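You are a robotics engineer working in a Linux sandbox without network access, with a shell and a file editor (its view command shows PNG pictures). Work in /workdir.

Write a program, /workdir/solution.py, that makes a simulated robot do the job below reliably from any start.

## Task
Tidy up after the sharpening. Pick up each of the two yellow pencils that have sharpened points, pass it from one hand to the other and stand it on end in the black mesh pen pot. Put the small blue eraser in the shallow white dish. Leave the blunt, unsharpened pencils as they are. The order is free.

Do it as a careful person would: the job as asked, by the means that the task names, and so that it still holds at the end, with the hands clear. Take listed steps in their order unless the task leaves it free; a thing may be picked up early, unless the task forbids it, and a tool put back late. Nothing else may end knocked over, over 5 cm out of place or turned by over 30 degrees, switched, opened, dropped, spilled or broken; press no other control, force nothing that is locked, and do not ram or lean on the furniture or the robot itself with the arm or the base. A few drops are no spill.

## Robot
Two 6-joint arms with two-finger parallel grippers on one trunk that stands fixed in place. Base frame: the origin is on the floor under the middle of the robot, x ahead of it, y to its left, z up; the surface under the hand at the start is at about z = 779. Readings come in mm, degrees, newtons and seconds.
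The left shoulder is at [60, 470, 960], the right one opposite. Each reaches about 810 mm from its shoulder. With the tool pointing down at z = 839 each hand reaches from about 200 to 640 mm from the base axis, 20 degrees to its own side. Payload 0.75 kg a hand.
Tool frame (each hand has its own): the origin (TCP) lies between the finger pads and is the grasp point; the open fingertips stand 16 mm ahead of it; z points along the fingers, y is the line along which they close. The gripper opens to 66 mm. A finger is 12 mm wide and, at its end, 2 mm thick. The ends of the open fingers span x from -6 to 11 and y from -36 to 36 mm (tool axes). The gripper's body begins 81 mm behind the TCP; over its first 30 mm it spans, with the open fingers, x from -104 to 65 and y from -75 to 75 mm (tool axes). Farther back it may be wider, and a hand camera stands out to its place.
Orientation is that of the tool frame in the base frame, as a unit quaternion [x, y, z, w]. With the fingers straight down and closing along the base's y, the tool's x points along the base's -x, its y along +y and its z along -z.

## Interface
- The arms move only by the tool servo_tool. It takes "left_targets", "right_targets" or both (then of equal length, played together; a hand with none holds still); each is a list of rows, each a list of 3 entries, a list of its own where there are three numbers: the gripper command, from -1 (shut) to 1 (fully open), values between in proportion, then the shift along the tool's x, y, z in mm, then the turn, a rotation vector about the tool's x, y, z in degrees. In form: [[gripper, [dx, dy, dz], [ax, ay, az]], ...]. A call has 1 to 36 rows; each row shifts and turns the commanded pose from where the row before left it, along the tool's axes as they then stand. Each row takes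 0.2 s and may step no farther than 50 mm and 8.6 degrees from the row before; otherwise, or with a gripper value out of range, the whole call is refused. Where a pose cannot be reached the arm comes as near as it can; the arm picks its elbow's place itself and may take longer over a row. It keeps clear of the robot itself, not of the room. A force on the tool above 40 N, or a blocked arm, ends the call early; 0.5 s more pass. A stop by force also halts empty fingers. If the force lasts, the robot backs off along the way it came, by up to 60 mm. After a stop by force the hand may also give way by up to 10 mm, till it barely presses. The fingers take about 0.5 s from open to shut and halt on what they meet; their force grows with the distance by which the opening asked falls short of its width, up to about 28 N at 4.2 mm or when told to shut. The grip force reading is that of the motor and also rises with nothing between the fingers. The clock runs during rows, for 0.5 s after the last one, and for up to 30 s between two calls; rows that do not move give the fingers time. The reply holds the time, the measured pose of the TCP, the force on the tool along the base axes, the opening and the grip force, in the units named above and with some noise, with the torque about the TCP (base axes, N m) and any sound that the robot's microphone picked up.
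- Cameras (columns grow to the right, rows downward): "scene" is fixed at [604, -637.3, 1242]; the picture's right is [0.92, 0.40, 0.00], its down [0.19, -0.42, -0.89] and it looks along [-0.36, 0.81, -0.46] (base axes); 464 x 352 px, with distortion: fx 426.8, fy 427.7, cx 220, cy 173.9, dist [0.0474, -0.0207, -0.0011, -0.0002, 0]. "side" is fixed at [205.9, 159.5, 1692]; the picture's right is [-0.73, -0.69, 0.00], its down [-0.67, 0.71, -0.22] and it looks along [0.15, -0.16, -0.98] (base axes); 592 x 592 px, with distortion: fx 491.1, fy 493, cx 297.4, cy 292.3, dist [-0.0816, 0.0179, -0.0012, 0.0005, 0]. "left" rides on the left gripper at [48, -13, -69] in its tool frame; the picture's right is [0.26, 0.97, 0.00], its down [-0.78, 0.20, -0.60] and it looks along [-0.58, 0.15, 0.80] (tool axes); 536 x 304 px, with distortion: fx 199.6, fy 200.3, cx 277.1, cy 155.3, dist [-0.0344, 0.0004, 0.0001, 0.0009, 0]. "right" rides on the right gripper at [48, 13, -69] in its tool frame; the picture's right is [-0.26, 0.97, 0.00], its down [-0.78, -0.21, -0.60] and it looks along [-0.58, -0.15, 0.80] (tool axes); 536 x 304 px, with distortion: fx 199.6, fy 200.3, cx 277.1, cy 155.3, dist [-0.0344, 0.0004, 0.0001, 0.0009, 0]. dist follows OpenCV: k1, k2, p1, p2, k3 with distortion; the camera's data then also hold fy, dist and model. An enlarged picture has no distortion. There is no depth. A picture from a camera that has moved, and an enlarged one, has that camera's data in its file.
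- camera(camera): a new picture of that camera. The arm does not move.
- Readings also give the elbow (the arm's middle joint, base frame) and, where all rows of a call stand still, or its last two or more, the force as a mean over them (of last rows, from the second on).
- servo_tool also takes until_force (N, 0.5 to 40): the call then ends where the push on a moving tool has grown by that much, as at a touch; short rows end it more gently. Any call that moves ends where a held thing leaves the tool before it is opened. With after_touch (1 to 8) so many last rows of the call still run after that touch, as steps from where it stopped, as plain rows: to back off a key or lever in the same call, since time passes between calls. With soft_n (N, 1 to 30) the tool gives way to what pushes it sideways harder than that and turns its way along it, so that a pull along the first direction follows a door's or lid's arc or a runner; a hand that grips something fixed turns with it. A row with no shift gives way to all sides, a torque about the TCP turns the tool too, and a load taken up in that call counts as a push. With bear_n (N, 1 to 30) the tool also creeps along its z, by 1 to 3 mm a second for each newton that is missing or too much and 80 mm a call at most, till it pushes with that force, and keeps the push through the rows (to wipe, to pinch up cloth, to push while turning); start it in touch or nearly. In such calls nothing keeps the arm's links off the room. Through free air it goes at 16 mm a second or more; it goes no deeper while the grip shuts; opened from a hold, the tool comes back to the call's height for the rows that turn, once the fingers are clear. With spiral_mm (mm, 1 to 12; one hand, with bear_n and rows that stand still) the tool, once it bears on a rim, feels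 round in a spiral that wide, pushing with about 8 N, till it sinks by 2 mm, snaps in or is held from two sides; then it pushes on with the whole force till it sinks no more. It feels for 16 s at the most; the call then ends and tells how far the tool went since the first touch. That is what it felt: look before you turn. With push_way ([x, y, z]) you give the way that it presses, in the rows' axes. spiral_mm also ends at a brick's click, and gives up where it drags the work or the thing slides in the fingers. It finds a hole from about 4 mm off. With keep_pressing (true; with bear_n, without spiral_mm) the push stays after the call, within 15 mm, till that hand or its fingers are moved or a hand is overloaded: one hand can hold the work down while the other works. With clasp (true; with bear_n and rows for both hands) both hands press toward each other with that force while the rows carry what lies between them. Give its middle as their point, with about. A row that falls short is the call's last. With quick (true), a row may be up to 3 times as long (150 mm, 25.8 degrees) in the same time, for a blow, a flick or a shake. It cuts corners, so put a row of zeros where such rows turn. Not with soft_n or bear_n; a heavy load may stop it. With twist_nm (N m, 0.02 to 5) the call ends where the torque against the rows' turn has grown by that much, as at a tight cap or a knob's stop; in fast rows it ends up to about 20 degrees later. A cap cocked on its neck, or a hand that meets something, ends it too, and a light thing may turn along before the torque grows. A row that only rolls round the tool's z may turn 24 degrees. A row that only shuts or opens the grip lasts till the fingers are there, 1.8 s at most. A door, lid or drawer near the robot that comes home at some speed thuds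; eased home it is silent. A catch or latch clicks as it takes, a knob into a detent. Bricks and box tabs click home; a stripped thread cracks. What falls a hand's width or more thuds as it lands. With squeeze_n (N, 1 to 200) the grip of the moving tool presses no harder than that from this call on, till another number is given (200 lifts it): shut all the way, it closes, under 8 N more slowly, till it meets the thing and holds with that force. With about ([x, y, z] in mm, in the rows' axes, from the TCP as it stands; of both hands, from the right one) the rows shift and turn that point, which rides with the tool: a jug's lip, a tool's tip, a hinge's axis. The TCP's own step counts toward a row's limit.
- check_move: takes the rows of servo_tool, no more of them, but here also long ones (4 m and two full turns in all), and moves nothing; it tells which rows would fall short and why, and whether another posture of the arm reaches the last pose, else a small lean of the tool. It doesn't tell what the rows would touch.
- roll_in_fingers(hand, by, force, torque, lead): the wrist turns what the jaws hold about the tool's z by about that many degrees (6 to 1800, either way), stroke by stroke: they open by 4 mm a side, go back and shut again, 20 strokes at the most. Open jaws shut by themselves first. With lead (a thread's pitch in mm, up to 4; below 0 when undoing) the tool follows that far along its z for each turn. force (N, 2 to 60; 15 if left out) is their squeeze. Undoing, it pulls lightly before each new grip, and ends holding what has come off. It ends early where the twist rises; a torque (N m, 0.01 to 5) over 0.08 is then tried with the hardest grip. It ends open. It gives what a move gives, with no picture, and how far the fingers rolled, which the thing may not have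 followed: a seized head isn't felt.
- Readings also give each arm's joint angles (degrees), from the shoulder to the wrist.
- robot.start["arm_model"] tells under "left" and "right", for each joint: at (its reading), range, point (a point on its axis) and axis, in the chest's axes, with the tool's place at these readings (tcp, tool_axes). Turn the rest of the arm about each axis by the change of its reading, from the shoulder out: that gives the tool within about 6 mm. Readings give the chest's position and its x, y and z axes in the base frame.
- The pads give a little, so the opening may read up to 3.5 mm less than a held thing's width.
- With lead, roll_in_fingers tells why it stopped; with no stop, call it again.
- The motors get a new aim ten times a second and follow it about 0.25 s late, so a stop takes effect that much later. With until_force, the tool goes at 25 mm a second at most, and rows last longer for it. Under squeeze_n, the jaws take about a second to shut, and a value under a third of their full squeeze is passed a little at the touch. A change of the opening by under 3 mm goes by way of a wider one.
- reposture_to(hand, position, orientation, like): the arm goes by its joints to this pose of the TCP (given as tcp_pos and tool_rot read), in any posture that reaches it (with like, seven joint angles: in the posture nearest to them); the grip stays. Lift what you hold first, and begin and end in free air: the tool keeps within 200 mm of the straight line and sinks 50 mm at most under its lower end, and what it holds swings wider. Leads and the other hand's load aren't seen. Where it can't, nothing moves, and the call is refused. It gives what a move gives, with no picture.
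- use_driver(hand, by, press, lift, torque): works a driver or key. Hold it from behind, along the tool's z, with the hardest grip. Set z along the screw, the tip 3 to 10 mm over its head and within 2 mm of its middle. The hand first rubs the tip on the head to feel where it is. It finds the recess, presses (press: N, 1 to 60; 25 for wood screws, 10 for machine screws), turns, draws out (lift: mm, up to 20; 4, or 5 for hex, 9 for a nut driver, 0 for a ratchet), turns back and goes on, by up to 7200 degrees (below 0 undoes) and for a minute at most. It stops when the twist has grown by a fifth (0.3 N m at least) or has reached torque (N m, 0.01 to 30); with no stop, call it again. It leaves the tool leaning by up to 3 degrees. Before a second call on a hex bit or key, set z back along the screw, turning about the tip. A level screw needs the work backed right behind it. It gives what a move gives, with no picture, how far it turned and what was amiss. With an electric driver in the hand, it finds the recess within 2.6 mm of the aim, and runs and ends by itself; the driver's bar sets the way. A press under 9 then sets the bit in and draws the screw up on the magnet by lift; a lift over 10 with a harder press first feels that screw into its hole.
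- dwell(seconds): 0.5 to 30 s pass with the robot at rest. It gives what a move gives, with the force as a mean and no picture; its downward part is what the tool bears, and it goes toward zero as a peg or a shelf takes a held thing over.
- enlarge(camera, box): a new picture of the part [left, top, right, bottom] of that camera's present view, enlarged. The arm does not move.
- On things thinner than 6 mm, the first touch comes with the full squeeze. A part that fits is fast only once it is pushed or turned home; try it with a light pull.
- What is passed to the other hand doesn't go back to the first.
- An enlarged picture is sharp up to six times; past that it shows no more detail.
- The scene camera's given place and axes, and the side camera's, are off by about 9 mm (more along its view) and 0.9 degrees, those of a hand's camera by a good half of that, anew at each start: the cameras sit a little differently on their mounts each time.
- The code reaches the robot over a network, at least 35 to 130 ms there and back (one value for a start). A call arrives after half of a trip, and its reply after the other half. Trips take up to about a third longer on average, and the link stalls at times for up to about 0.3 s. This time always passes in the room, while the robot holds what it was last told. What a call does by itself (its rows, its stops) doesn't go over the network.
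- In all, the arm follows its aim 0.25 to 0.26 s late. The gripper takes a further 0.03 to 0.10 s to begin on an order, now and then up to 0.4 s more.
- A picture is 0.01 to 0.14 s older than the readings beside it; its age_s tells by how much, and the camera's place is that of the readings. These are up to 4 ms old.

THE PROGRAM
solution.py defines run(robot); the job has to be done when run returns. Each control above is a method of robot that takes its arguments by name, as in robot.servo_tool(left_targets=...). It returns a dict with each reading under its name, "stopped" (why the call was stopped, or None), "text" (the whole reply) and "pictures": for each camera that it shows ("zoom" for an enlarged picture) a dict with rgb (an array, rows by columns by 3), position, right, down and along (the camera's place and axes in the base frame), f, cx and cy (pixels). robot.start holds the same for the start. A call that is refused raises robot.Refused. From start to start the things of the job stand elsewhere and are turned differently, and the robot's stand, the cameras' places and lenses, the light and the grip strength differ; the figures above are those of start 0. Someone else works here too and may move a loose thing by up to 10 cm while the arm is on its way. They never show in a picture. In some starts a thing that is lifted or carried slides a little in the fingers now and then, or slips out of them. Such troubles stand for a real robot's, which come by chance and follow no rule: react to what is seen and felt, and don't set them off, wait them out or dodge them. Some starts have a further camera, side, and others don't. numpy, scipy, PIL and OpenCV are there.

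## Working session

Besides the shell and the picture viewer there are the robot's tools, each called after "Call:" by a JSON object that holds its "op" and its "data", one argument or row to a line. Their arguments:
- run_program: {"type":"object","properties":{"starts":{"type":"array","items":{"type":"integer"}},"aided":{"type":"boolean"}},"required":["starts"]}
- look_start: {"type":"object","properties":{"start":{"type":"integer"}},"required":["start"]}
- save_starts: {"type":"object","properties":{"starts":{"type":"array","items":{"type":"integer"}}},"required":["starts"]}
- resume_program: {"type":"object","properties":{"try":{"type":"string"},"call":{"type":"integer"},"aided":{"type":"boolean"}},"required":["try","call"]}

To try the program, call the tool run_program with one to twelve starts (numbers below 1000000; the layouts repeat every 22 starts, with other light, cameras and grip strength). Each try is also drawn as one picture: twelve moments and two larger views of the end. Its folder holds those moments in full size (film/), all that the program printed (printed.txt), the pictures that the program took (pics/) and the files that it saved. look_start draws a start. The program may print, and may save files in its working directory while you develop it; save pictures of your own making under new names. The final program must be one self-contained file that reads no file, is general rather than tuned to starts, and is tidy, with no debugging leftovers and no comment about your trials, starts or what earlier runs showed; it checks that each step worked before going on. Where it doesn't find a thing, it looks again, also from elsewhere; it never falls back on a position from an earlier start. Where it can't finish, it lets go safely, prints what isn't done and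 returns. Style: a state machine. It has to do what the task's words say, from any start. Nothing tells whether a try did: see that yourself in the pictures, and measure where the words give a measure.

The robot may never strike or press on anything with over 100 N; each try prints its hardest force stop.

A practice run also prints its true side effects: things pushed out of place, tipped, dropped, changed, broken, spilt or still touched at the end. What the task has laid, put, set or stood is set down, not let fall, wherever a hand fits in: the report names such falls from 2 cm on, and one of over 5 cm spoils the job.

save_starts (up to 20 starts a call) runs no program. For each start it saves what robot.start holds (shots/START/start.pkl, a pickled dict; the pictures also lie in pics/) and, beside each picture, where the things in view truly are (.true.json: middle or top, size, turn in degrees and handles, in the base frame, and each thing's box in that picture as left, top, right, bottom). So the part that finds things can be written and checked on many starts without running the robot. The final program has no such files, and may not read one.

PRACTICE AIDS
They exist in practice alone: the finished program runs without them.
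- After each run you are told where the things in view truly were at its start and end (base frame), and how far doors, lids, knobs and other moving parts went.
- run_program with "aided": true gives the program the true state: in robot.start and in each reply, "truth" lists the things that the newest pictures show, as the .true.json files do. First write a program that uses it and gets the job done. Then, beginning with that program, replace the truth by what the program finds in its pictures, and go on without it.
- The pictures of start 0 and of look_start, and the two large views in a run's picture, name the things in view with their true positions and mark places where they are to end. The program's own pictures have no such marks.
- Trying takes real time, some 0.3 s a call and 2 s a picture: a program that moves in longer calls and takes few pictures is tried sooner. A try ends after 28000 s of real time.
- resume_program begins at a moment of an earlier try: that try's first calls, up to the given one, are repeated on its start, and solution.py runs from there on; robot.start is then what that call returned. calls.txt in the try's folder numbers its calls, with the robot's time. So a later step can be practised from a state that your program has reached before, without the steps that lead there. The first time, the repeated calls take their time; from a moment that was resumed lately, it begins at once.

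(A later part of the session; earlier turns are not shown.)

Call:
{"op": "run_program", "data": {
  "starts": [112,113,114,115,116,117,118,119,120,121,122,123]
}}

```text
start 112: the program ran to its end; ended at 347 s after 237 calls; force stops 0; side effects: none; picture: runs/028_start112/film.png
truly, at the start (base frame, mm): sharpened pencil middle [510.0, -30.0, 789.0], turned 180.0 degrees; pen pot top [496.0, 141.0, 764.0], turned 162.0 degrees; sharpened pencil middle [509.0, -105.0, 789.0], turned -174.0 degrees; small block eraser middle [526.0, -203.0, 789.0], turned 133.0 degrees; eraser dish middle [341.0, 180.0, 770.0], turned 13.0 degrees; pen pot middle [496.0, 141.0, 809.0], turned 162.0 degrees; small block eraser middle [364.0, 170.0, 768.0], turned 16.0 degrees; small block eraser middle [325.0, 161.0, 768.0], turned 25.0 degrees; small block eraser middle [318.0, 190.0, 768.0], turned 7.0 degrees; electric pencil sharpener middle [373.0, 341.0, 840.0], turned -96.0 degrees; small barrel plug middle [364.0, 287.0, 781.0], turned -6.0 degrees; steel ruler middle [353.0, -121.0, 780.0], turned -90.0 degrees; extension cord middle [434.0, 331.0, 710.0]; sticky note middle [550.0, -152.0, 785.0], turned -84.0 degrees; sharpener lead middle [448.0, 422.0, 771.0]; square work board middle [561.0, -151.0, 782.0], turned -89.0 degrees
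truly, at the end (base frame, mm): sharpened pencil middle [513.0, 132.0, 842.0], turned 147.0 degrees; pen pot top [496.0, 141.0, 764.0], turned 162.0 degrees; sharpened pencil middle [509.0, 125.0, 842.0], turned 145.0 degrees; small block eraser middle [366.0, 200.0, 768.0], turned -165.0 degrees; eraser dish middle [343.0, 181.0, 770.0], turned 13.0 degrees; shavings bin middle [360.0, 353.0, 859.0], turned -96.0 degrees; electric pencil sharpener middle [373.0, 341.0, 840.0], turned -96.0 degrees; small barrel plug middle [364.0, 287.0, 781.0], turned -6.0 degrees; small block eraser middle [320.0, 190.0, 768.0], turned 7.0 degrees; small block eraser middle [327.0, 162.0, 768.0], turned 25.0 degrees; small block eraser middle [366.0, 171.0, 768.0], turned 16.0 degrees; steel ruler middle [353.0, -121.0, 780.0], turned -90.0 degrees; pen pot middle [496.0, 141.0, 809.0], turned 162.0 degrees; sharpener lead middle [448.0, 422.0, 771.0]; extension cord middle [434.0, 331.0, 710.0]; sticky note middle [551.0, -151.0, 785.0], turned -84.0 degrees

start 113: the program ran to its end; ended at 344 s after 238 calls; force stops 0; side effects: none; picture: runs/028_start113/film.png
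truly, at the start (base frame, mm): sharpened pencil middle [460.0, -80.0, 789.0], turned 180.0 degrees; pen pot top [486.0, 143.0, 764.0], turned 89.0 degrees; sharpened pencil middle [459.0, -155.0, 789.0], turned -174.0 degrees; small block eraser middle [457.0, -328.0, 789.0], turned -70.0 degrees; eraser dish middle [338.0, 108.0, 770.0], turned -85.0 degrees; steel ruler middle [303.0, -171.0, 780.0], turned -90.0 degrees; small block eraser middle [325.0, 87.0, 768.0], turned -82.0 degrees; small block eraser middle [322.0, 127.0, 768.0], turned -73.0 degrees; small block eraser middle [351.0, 129.0, 768.0], turned -91.0 degrees; sticky note middle [500.0, -202.0, 785.0], turned -84.0 degrees; electric pencil sharpener middle [323.0, 291.0, 840.0], turned -96.0 degrees; square work board middle [512.0, -201.0, 782.0], turned -89.0 degrees; shavings bin middle [310.0, 303.0, 859.0], turned -96.0 degrees; small barrel plug middle [314.0, 237.0, 781.0], turned -6.0 degrees; pen pot middle [486.0, 143.0, 809.0], turned 89.0 degrees; extension cord middle [384.0, 281.0, 710.0]
truly, at the end (base frame, mm): sharpened pencil middle [502.0, 131.0, 841.0], turned 144.0 degrees; pen pot top [486.0, 143.0, 764.0], turned 89.0 degrees; sharpened pencil middle [507.0, 138.0, 842.0], turned 143.0 degrees; small block eraser middle [353.0, 88.0, 768.0], turned 94.0 degrees; eraser dish middle [338.0, 107.0, 770.0], turned -85.0 degrees; electric pencil sharpener middle [323.0, 291.0, 840.0], turned -96.0 degrees; small barrel plug middle [314.0, 237.0, 781.0], turned -6.0 degrees; steel ruler middle [303.0, -171.0, 780.0], turned -90.0 degrees; small block eraser middle [322.0, 126.0, 768.0], turned -73.0 degrees; small block eraser middle [351.0, 128.0, 768.0], turned -91.0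 degrees; small block eraser middle [326.0, 86.0, 768.0], turned -82.0 degrees; sharpener lead middle [398.0, 372.0, 771.0]; pen pot middle [486.0, 143.0, 809.0], turned 89.0 degrees; sticky note middle [502.0, -193.0, 785.0], turned -85.0 degrees; extension cord middle [384.0, 281.0, 710.0]; square work board middle [514.0, -192.0, 782.0], turned -90.0 degrees

start 114: the program ran to its end; ended at 355 s after 251 calls; force stops 0; side effects: none; picture: runs/028_start114/film.png
truly, at the start (base frame, mm): sharpened pencil middle [510.0, -80.0, 789.0], turned 180.0 degrees; pen pot top [563.0, 63.0, 764.0], turned 100.0 degrees; sharpened pencil middle [509.0, -155.0, 789.0], turned -174.0 degrees; small block eraser middle [557.0, -274.0, 789.0], turned 30.0 degrees; eraser dish middle [442.0, 21.0, 770.0], turned 164.0 degrees; small block eraser middle [427.0, 40.0, 768.0], turned 167.0 degrees; electric pencil sharpener middle [373.0, 291.0, 840.0], turned -96.0 degrees; small block eraser middle [465.0, 29.0, 768.0], turned 176.0 degrees; shavings bin middle [360.0, 303.0, 859.0], turned -96.0 degrees; small barrel plug middle [364.0, 237.0, 781.0], turned -6.0 degrees; small block eraser middle [457.0, 1.0, 768.0], turned 158.0 degrees; steel ruler middle [353.0, -171.0, 780.0], turned -90.0 degrees; pen pot middle [563.0, 63.0, 809.0], turned 100.0 degrees; extension cord middle [434.0, 281.0, 710.0]; sticky note middle [550.0, -202.0, 785.0], turned -84.0 degrees; square work board middle [561.0, -201.0, 782.0], turned -89.0 degrees
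truly, at the end (base frame, mm): sharpened pencil middle [582.0, 57.0, 841.0], turned 153.0 degrees; pen pot top [563.0, 63.0, 764.0], turned 100.0 degrees; sharpened pencil middle [575.0, 46.0, 842.0], turned 148.0 degrees; small block eraser middle [420.0, 12.0, 768.0], turned -17.0 degrees; eraser dish middle [443.0, 20.0, 770.0], turned 164.0 degrees; electric pencil sharpener middle [373.0, 291.0, 840.0], turned -96.0 degrees; small barrel plug middle [364.0, 237.0, 781.0], turned -6.0 degrees; steel ruler middle [353.0, -171.0, 780.0], turned -90.0 degrees; sharpener lead middle [448.0, 372.0, 771.0]; extension cord middle [434.0, 281.0, 710.0]; small block eraser middle [428.0, 40.0, 768.0], turned 167.0 degrees; sticky note middle [551.0, -202.0, 785.0], turned -84.0 degrees; square work board middle [562.0, -201.0, 782.0], turned -89.0 degrees; small block eraser middle [466.0, 29.0, 768.0], turned 176.0 degrees; small block eraser middle [458.0, 1.0, 768.0], turned 158.0 degrees; pen pot middle [563.0, 63.0, 809.0], turned 100.0 degrees

start 115: the program ran to its end; ended at 386 s after 256 calls; force stops 0; side effects: none; picture: runs/028_start115/film.png
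truly, at the start (base frame, mm): sharpened pencil middle [460.0, -30.0, 789.0], turned 180.0 degrees; pen pot top [598.0, 128.0, 764.0], turned -74.0 degrees; sharpened pencil middle [459.0, -105.0, 789.0], turned -174.0 degrees; small block eraser middle [538.0, -208.0, 789.0], turned 83.0 degrees; eraser dish middle [267.0, 171.0, 770.0], turned 94.0 degrees; small block eraser middle [283.0, 152.0, 768.0], turned 106.0 degrees; electric pencil sharpener middle [323.0, 341.0, 840.0], turned -96.0 degrees; small block eraser middle [280.0, 192.0, 768.0], turned 97.0 degrees; small block eraser middle [254.0, 150.0, 768.0], turned 88.0 degrees; steel ruler middle [303.0, -121.0, 780.0], turned -90.0 degrees; small barrel plug middle [314.0, 287.0, 781.0], turned -6.0 degrees; sticky note middle [500.0, -152.0, 785.0], turned -84.0 degrees; pen pot middle [598.0, 128.0, 809.0], turned -74.0 degrees; square work board middle [511.0, -151.0, 782.0], turned -89.0 degrees; extension cord middle [384.0, 331.0, 710.0]; sharpener lead middle [398.0, 422.0, 771.0]
truly, at the end (base frame, mm): sharpened pencil middle [612.0, 114.0, 842.0], turned 147.0 degrees; pen pot top [598.0, 128.0, 764.0], turned -74.0 degrees; sharpened pencil middle [617.0, 122.0, 841.0], turned 146.0 degrees; small block eraser middle [256.0, 187.0, 768.0], turned -89.0 degrees; eraser dish middle [269.0, 170.0, 770.0], turned 94.0 degrees; shavings bin middle [310.0, 353.0, 859.0], turned -96.0 degrees; electric pencil sharpener middle [323.0, 341.0, 840.0], turned -96.0 degrees; small barrel plug middle [314.0, 287.0, 781.0], turned -6.0 degrees; small block eraser middle [284.0, 191.0, 768.0], turned 97.0 degrees; small block eraser middle [285.0, 151.0, 768.0], turned 106.0 degrees; small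 block eraser middle [256.0, 149.0, 768.0], turned 88.0 degrees; steel ruler middle [303.0, -121.0, 780.0], turned -90.0 degrees; sharpener lead middle [398.0, 422.0, 771.0]; extension cord middle [384.0, 331.0, 710.0]; sticky note middle [501.0, -152.0, 785.0], turned -84.0 degrees; square work board middle [512.0, -151.0, 782.0], turned -89.0 degrees
truly, parts that move: clamp lever turns from -3 (shut) to 75 (open) degrees: -0.5 at the start, -0.5 to -0.5 on the way, -0.5 at the end

start 116: the program ran to its end; ended at 365 s after 251 calls; force stops 0; side effects: none; picture: runs/028_start116/film.png
truly, at the start (base frame, mm): sharpened pencil middle [460.0, -80.0, 789.0], turned 180.0 degrees; pen pot top [478.0, 22.0, 764.0], turned -23.0 degrees; sharpened pencil middle [459.0, -155.0, 789.0], turned -174.0 degrees; small block eraser middle [461.0, -283.0, 789.0], turned 15.0 degrees; eraser dish middle [320.0, 92.0, 770.0], turned -95.0 degrees; sticky note middle [500.0, -202.0, 785.0], turned -84.0 degrees; square work board middle [511.0, -201.0, 782.0], turned -89.0 degrees; steel ruler middle [303.0, -171.0, 780.0], turned -90.0 degrees; small block eraser middle [304.0, 73.0, 768.0], turned -92.0 degrees; small block eraser middle [307.0, 113.0, 768.0], turned -83.0 degrees; small block eraser middle [336.0, 111.0, 768.0], turned -101.0 degrees; electric pencil sharpener middle [323.0, 291.0, 840.0], turned -96.0 degrees; shavings bin middle [310.0, 303.0, 859.0], turned -96.0 degrees; small barrel plug middle [314.0, 237.0, 781.0], turned -6.0 degrees; pen pot middle [478.0, 22.0, 809.0], turned -23.0 degrees; unsharpened pencil middle [747.0, -271.0, 820.0], turned -171.0 degrees
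truly, at the end (base frame, mm): sharpened pencil middle [490.0, 6.0, 841.0], turned 127.0 degrees; pen pot top [478.0, 22.0, 764.0], turned -23.0 degrees; sharpened pencil middle [481.0, 0.0, 843.0], turned 128.0 degrees; small block eraser middle [331.0, 64.0, 768.0], turned -97.0 degrees; eraser dish middle [321.0, 90.0, 770.0], turned -95.0 degrees; shavings bin middle [310.0, 303.0, 859.0], turned -96.0 degrees; electric pencil sharpener middle [323.0, 291.0, 840.0], turned -96.0 degrees; small barrel plug middle [314.0, 237.0, 781.0], turned -6.0 degrees; steel ruler middle [303.0, -171.0, 780.0], turned -90.0 degrees; small block eraser middle [308.0, 111.0, 768.0], turned -83.0 degrees; small block eraser middle [337.0, 109.0, 768.0], turned -101.0 degrees; sharpener lead middle [398.0, 372.0, 771.0]; small block eraser middle [305.0, 72.0, 768.0], turned -92.0 degrees; extension cord middle [384.0, 281.0, 710.0]; sticky note middle [501.0, -202.0, 785.0], turned -84.0 degrees; square work board middle [512.0, -201.0, 782.0], turned -89.0 degrees

start 117: the program ran to its end; ended at 315 s after 212 calls; force stops 0; side effects: none; picture: runs/028_start117/film.png
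truly, at the start (base frame, mm): sharpened pencil middle [460.0, -80.0, 789.0], turned 180.0 degrees; pen pot top [519.0, 107.0, 764.0], turned -144.0 degrees; sharpened pencil middle [459.0, -155.0, 789.0], turned -174.0 degrees; small block eraser middle [490.0, -291.0, 789.0], turned -113.0 degrees; eraser dish middle [360.0, 108.0, 770.0], turned -174.0 degrees; small block eraser middle [339.0, 120.0, 768.0], turned -171.0 degrees; small block eraser middle [382.0, 96.0, 768.0], turned -180.0 degrees; small block eraser middle [378.0, 125.0, 768.0], turned -162.0 degrees; electric pencil sharpener middle [323.0, 291.0, 840.0], turned -96.0 degrees; small barrel plug middle [314.0, 237.0, 781.0], turned -6.0 degrees; pen pot middle [519.0, 107.0, 809.0], turned -144.0 degrees; steel ruler middle [303.0, -171.0, 780.0], turned -90.0 degrees; extension cord middle [384.0, 281.0, 710.0]; sticky note middle [500.0, -202.0, 785.0], turned -84.0 degrees; square work board middle [511.0, -201.0, 782.0], turned -89.0 degrees; sharpener lead middle [398.0, 372.0, 771.0]
truly, at the end (base frame, mm): sharpened pencil middle [529.0, 89.0, 842.0], turned 140.0 degrees; pen pot top [519.0, 107.0, 764.0], turned -144.0 degrees; sharpened pencil middle [538.0, 99.0, 842.0], turned 141.0 degrees; small block eraser middle [344.0, 91.0, 768.0], turned -173.0 degrees; eraser dish middle [361.0, 106.0, 770.0], turned -173.0 degrees; electric pencil sharpener middle [323.0, 291.0, 840.0], turned -96.0 degrees; small barrel plug middle [314.0, 237.0, 781.0], turned -6.0 degrees; steel ruler middle [303.0, -171.0, 780.0], turned -90.0 degrees; small block eraser middle [339.0, 118.0, 768.0], turned -170.0 degrees; small block eraser middle [379.0, 123.0, 768.0], turned -161.0 degrees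; sharpener lead middle [398.0, 372.0, 771.0]; small block eraser middle [383.0, 94.0, 768.0], turned -179.0 degrees; sticky note middle [500.0, -202.0, 785.0], turned -84.0 degrees; extension cord middle [384.0, 281.0, 710.0]; square work board middle [512.0, -201.0, 782.0], turned -89.0 degrees; pen pot middle [519.0, 107.0, 809.0], turned -144.0 degrees

start 118: the program ran to its end; ended at 399 s after 259 calls; force stops 0; side effects: none; picture: runs/028_start118/film.png
truly, at the start (base frame, mm): sharpened pencil middle [460.0, -30.0, 789.0], turned 180.0 degrees; pen pot top [464.0, 76.0, 764.0], turned 41.0 degrees; sharpened pencil middle [459.0, -105.0, 789.0], turned -174.0 degrees; small block eraser middle [449.0, -205.0, 789.0], turned 115.0 degrees; eraser dish middle [273.0, 108.0, 770.0], turned 2.0 degrees; pen pot middle [464.0, 76.0, 809.0], turned 41.0 degrees; small block eraser middle [294.0, 94.0, 768.0], turned 5.0 degrees; small block eraser middle [254.0, 93.0, 768.0], turned 14.0 degrees; small block eraser middle [252.0, 122.0, 768.0], turned -4.0 degrees; steel ruler middle [303.0, -121.0, 780.0], turned -90.0 degrees; small barrel plug middle [314.0, 287.0, 781.0], turned -6.0 degrees; electric pencil sharpener middle [323.0, 341.0, 840.0], turned -96.0 degrees; sticky note middle [500.0, -152.0, 785.0], turned -84.0 degrees; shavings bin middle [310.0, 353.0, 859.0], turned -96.0 degrees; square work board middle [511.0, -151.0, 782.0], turned -89.0 degrees; extension cord middle [384.0, 331.0, 710.0]
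truly, at the end (base frame, mm): sharpened pencil middle [477.0, 60.0, 841.0], turned 136.0 degrees; pen pot top [464.0, 76.0, 764.0], turned 41.0 degrees; sharpened pencil middle [482.0, 67.0, 842.0], turned 136.0 degrees; small block eraser middle [296.0, 124.0, 768.0], turned 3.0 degrees; eraser dish middle [274.0, 109.0, 770.0], turned 2.0 degrees; electric pencil sharpener middle [323.0, 341.0, 840.0], turned -96.0 degrees; small barrel plug middle [314.0, 287.0, 781.0], turned -6.0 degrees; steel ruler middle [303.0, -121.0, 780.0], turned -90.0 degrees; small block eraser middle [254.0, 123.0, 768.0], turned -4.0 degrees; small block eraser middle [295.0, 95.0, 768.0], turned 5.0 degrees; small block eraser middle [255.0, 94.0, 768.0], turned 14.0 degrees; pen pot middle [464.0, 76.0, 809.0], turned 41.0 degrees; sharpener lead middle [398.0, 422.0, 771.0]; sticky note middle [502.0, -153.0, 785.0], turned -84.0 degrees; extension cord middle [384.0, 331.0, 710.0]; square work board middle [513.0, -152.0, 782.0], turned -89.0 degrees

start 119: the program ran to its end; ended at 331 s after 224 calls; force stops 0; side effects: none; picture: runs/028_start119/film.png
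truly, at the start (base frame, mm): sharpened pencil middle [460.0, -30.0, 789.0], turned 180.0 degrees; pen pot top [443.0, 161.0, 764.0], turned -84.0 degrees; sharpened pencil middle [459.0, -105.0, 789.0], turned -174.0 degrees; small block eraser middle [498.0, -247.0, 789.0], turned 35.0 degrees; eraser dish middle [256.0, 145.0, 770.0], turned -158.0 degrees; steel ruler middle [303.0, -121.0, 780.0], turned -90.0 degrees; small block eraser middle [280.0, 139.0, 768.0], turned -164.0 degrees; sticky note middle [500.0, -152.0, 785.0], turned -84.0 degrees; small block eraser middle [269.0, 166.0, 768.0], turned -146.0 degrees; small block eraser middle [232.0, 151.0, 768.0], turned -155.0 degrees; square work board middle [511.0, -151.0, 782.0], turned -89.0 degrees; pen pot middle [443.0, 161.0, 809.0], turned -84.0 degrees; electric pencil sharpener middle [323.0, 341.0, 840.0], turned -96.0 degrees; shavings bin middle [310.0, 353.0, 859.0], turned -96.0 degrees; small barrel plug middle [314.0, 287.0, 781.0], turned -6.0 degrees; extension cord middle [384.0, 331.0, 710.0]
truly, at the end (base frame, mm): sharpened pencil middle [457.0, 147.0, 842.0], turned 143.0 degrees; pen pot top [443.0, 161.0, 764.0], turned -84.0 degrees; sharpened pencil middle [463.0, 155.0, 842.0], turned 147.0 degrees; small block eraser middle [245.0, 122.0, 768.0], turned 24.0 degrees; eraser dish middle [257.0, 142.0, 770.0], turned -157.0 degrees; electric pencil sharpener middle [323.0, 341.0, 840.0], turned -96.0 degrees; small barrel plug middle [314.0, 287.0, 781.0], turned -6.0 degrees; small block eraser middle [270.0, 164.0, 768.0], turned -145.0 degrees; small block eraser middle [233.0, 149.0, 768.0], turned -155.0 degrees; small block eraser middle [281.0, 137.0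, 768.0], turned -163.0 degrees; steel ruler middle [303.0, -121.0, 780.0], turned -90.0 degrees; pen pot middle [443.0, 161.0, 809.0], turned -84.0 degrees; sharpener lead middle [398.0, 422.0, 771.0]; extension cord middle [384.0, 331.0, 710.0]; sticky note middle [501.0, -153.0, 785.0], turned -84.0 degrees; square work board middle [512.0, -152.0, 782.0], turned -89.0 degrees

start 120: the program ran to its end; ended at 365 s after 236 calls; force stops 0; side effects: none; picture: runs/028_start120/film.png
truly, at the start (base frame, mm): sharpened pencil middle [510.0, -30.0, 789.0], turned 180.0 degrees; pen pot top [503.0, 120.0, 764.0], turned 108.0 degrees; sharpened pencil middle [509.0, -105.0, 789.0], turned -174.0 degrees; small block eraser middle [456.0, -231.0, 789.0], turned 65.0 degrees; eraser dish middle [311.0, 111.0, 770.0], turned -114.0 degrees; small block eraser middle [332.0, 123.0, 768.0], turned -120.0 degrees; small block eraser middle [290.0, 99.0, 768.0], turned -111.0 degrees; small block eraser middle [306.0, 135.0, 768.0], turned -102.0 degrees; pen pot middle [503.0, 120.0, 809.0], turned 108.0 degrees; steel ruler middle [353.0, -121.0, 780.0], turned -90.0 degrees; small barrel plug middle [364.0, 287.0, 781.0], turned -6.0 degrees; electric pencil sharpener middle [373.0, 341.0, 840.0], turned -96.0 degrees; shavings bin middle [360.0, 353.0, 859.0], turned -96.0 degrees; sticky note middle [550.0, -152.0, 785.0], turned -84.0 degrees; square work board middle [561.0, -151.0, 782.0], turned -89.0 degrees; extension cord middle [434.0, 331.0, 710.0]
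truly, at the end (base frame, mm): sharpened pencil middle [514.0, 104.0, 841.0], turned 134.0 degrees; pen pot top [503.0, 120.0, 764.0], turned 109.0 degrees; sharpened pencil middle [520.0, 109.0, 842.0], turned 134.0 degrees; small block eraser middle [320.0, 87.0, 768.0], turned -112.0 degrees; eraser dish middle [314.0, 109.0, 770.0], turned -114.0 degrees; shavings bin middle [360.0, 353.0, 859.0], turned -96.0 degrees; electric pencil sharpener middle [373.0, 341.0, 840.0], turned -96.0 degrees; small barrel plug middle [364.0, 287.0, 781.0], turned -6.0 degrees; steel ruler middle [353.0, -121.0, 780.0], turned -90.0 degrees; small block eraser middle [308.0, 133.0, 768.0], turned -102.0 degrees; small block eraser middle [335.0, 121.0, 768.0], turned -120.0 degrees; small block eraser middle [292.0, 96.0, 768.0], turned -111.0 degrees; pen pot middle [503.0, 120.0, 809.0], turned 109.0 degrees; sharpener lead middle [448.0, 422.0, 771.0]; sticky note middle [550.0, -152.0, 785.0], turned -84.0 degrees; extension cord middle [434.0, 331.0, 710.0]

start 121: the program ran to its end; ended at 362 s after 237 calls; force stops 0; side effects: none; picture: runs/028_start121/film.png
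truly, at the start (base frame, mm): sharpened pencil middle [460.0, -30.0, 789.0], turned 180.0 degrees; pen pot top [495.0, 108.0, 764.0], turned -148.0 degrees; sharpened pencil middle [459.0, -105.0, 789.0], turned -174.0 degrees; small block eraser middle [430.0, -292.0, 789.0], turned 38.0 degrees; eraser dish middle [329.0, 115.0, 770.0], turned -83.0 degrees; small block eraser middle [317.0, 93.0, 768.0], turned -80.0 degrees; small block eraser middle [312.0, 133.0, 768.0], turned -71.0 degrees; steel ruler middle [303.0, -121.0, 780.0], turned -90.0 degrees; small block eraser middle [341.0, 136.0, 768.0], turned -89.0 degrees; pen pot middle [495.0, 108.0, 809.0], turned -148.0 degrees; sticky note middle [500.0, -152.0, 785.0], turned -84.0 degrees; electric pencil sharpener middle [323.0, 341.0, 840.0], turned -96.0 degrees; small barrel plug middle [314.0, 287.0, 781.0], turned -6.0 degrees; square work board middle [511.0, -151.0, 782.0], turned -89.0 degrees; shavings bin middle [310.0, 353.0, 859.0], turned -96.0 degrees; extension cord middle [384.0, 331.0, 710.0]
truly, at the end (base frame, mm): sharpened pencil middle [514.0, 100.0, 842.0], turned 144.0 degrees; pen pot top [495.0, 108.0, 764.0], turned -148.0 degrees; sharpened pencil middle [504.0, 89.0, 842.0], turned 139.0 degrees; small block eraser middle [339.0, 94.0, 768.0], turned -84.0 degrees; eraser dish middle [328.0, 112.0, 770.0], turned -84.0 degrees; electric pencil sharpener middle [323.0, 341.0, 840.0], turned -96.0 degrees; small barrel plug middle [314.0, 287.0, 781.0], turned -6.0 degrees; steel ruler middle [303.0, -121.0, 780.0], turned -90.0 degrees; small block eraser middle [312.0, 131.0, 768.0], turned -71.0 degrees; small block eraser middle [341.0, 134.0, 768.0], turned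 -90.0 degrees; small block eraser middle [314.0, 91.0, 768.0], turned -81.0 degrees; sharpener lead middle [398.0, 422.0, 771.0]; pen pot middle [495.0, 108.0, 809.0], turned -148.0 degrees; extension cord middle [384.0, 331.0, 710.0]; sticky note middle [499.0, -147.0, 785.0], turned -85.0 degrees; square work board middle [510.0, -146.0, 782.0], turned -90.0 degrees
truly, parts that move: clamp lever turns from -3 (shut) to 75 (open) degrees: -0.5 at the start, -0.5 to -0.5 on the way, -0.5 at the end

start 122: the program ran to its end; ended at 363 s after 247 calls; force stops 0; side effects: none; picture: runs/028_start122/film.png
truly, at the start (base frame, mm): sharpened pencil middle [460.0, -30.0, 789.0], turned 180.0 degrees; pen pot top [485.0, 111.0, 764.0], turned -152.0 degrees; sharpened pencil middle [459.0, -105.0, 789.0], turned -174.0 degrees; small block eraser middle [525.0, -200.0, 789.0], turned -177.0 degrees; eraser dish middle [321.0, 152.0, 770.0], turned 142.0 degrees; small block eraser middle [328.0, 128.0, 768.0], turned 136.0 degrees; small block eraser middle [346.0, 151.0, 768.0], turned 154.0 degrees; pen pot middle [485.0, 111.0, 809.0], turned -152.0 degrees; small block eraser middle [314.0, 176.0, 768.0], turned 145.0 degrees; steel ruler middle [303.0, -121.0, 780.0], turned -90.0 degrees; sharpener rotor middle [323.0, 341.0, 874.0], turned to -0.0 degrees (shut 0.0, open 360.0); sticky note middle [500.0, -152.0, 785.0], turned -84.0 degrees; square work board middle [511.0, -151.0, 782.0], turned -89.0 degrees; electric pencil sharpener middle [323.0, 341.0, 840.0], turned -96.0 degrees; small barrel plug middle [314.0, 287.0, 781.0], turned -6.0 degrees; shavings bin middle [310.0, 353.0, 859.0], turned -96.0 degrees
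truly, at the end (base frame, mm): sharpened pencil middle [503.0, 102.0, 842.0], turned 140.0 degrees; pen pot top [485.0, 111.0, 764.0], turned -152.0 degrees; sharpened pencil middle [497.0, 96.0, 842.0], turned 140.0 degrees; small block eraser middle [296.0, 152.0, 768.0], turned 143.0 degrees; eraser dish middle [321.0, 150.0, 770.0], turned 143.0 degrees; sharpener rotor middle [323.0, 341.0, 874.0], turned to -0.0 degrees (shut 0.0, open 360.0); shavings bin middle [310.0, 353.0, 859.0], turned -96.0 degrees; electric pencil sharpener middle [323.0, 341.0, 840.0], turned -96.0 degrees; small barrel plug middle [314.0, 287.0, 781.0], turned -6.0 degrees; small block eraser middle [315.0, 174.0, 768.0], turned 146.0 degrees; steel ruler middle [303.0, -121.0, 780.0], turned -90.0 degrees; small block eraser middle [346.0, 150.0, 768.0], turned 155.0 degrees; small block eraser middle [328.0, 127.0, 768.0], turned 137.0 degrees; pen pot middle [485.0, 111.0, 809.0], turned -152.0 degrees; sharpener lead middle [398.0, 422.0, 771.0]; sticky note middle [500.0, -153.0, 785.0], turned -84.0 degrees
truly, parts that move: sharpener rotor turns from 0 (shut) to 360 (open) degrees: -0 at the start, -0 to -0 on the way, -0 at the end
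PICK_ERASER: the eraser is not where it was

start 123: the program ran to its end; ended at 406 s after 285 calls; force stops 0; side effects: none; picture: runs/028_start123/film.png
truly, at the start (base frame, mm): sharpened pencil middle [510.0, -30.0, 789.0], turned -180.0 degrees; pen pot top [602.0, 173.0, 764.0], turned 25.0 degrees; sharpened pencil middle [509.0, -105.0, 789.0], turned -174.0 degrees; small block eraser middle [568.0, -191.0, 789.0], turned 180.0 degrees; eraser dish middle [363.0, 142.0, 770.0], turned 45.0 degrees; small block eraser middle [339.0, 138.0, 768.0], turned 39.0 degrees; small block eraser middle [359.0, 118.0, 768.0], turned 57.0 degrees; steel ruler middle [353.0, -121.0, 780.0], turned -90.0 degrees; small block eraser middle [387.0, 146.0, 768.0], turned 48.0 degrees; electric pencil sharpener middle [373.0, 341.0, 840.0], turned -96.0 degrees; small barrel plug middle [364.0, 287.0, 781.0], turned -6.0 degrees; shavings bin middle [360.0, 353.0, 859.0], turned -96.0 degrees; sticky note middle [550.0, -152.0, 785.0], turned -84.0 degrees; square work board middle [562.0, -151.0, 782.0], turned -89.0 degrees; pen pot middle [602.0, 173.0, 809.0], turned 25.0 degrees; extension cord middle [434.0, 331.0, 710.0]
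truly, at the end (base frame, mm): sharpened pencil middle [622.0, 170.0, 842.0], turned 156.0 degrees; pen pot top [602.0, 173.0, 764.0], turned 25.0 degrees; sharpened pencil middle [618.0, 160.0, 841.0], turned 153.0 degrees; small block eraser middle [363.0, 159.0, 768.0], turned 50.0 degrees; eraser dish middle [363.0, 140.0, 770.0], turned 46.0 degrees; shavings bin middle [360.0, 353.0, 859.0], turned -96.0 degrees; electric pencil sharpener middle [373.0, 341.0, 840.0], turned -96.0 degrees; small barrel plug middle [364.0, 287.0, 781.0], turned -6.0 degrees; steel ruler middle [353.0, -121.0, 780.0], turned -90.0 degrees; small block eraser middle [338.0, 135.0, 768.0], turned 39.0 degrees; small block eraser middle [359.0, 115.0, 768.0], turned 58.0 degrees; small block eraser middle [387.0, 144.0, 768.0], turned 49.0 degrees; sharpener lead middle [448.0, 422.0, 771.0]; extension cord middle [434.0, 331.0, 710.0]; sticky note middle [551.0, -152.0, 785.0], turned -84.0 degrees; square work board middle [563.0, -151.0, 782.0], turned -89.0 degrees
truly, parts that move: clamp lever turns from -3 (shut) to 75 (open) degrees: -0.5 at the start, -0.5 to -0.5 on the way, -0.5 at the end
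PICK_ERASER: the eraser is not where it was
```

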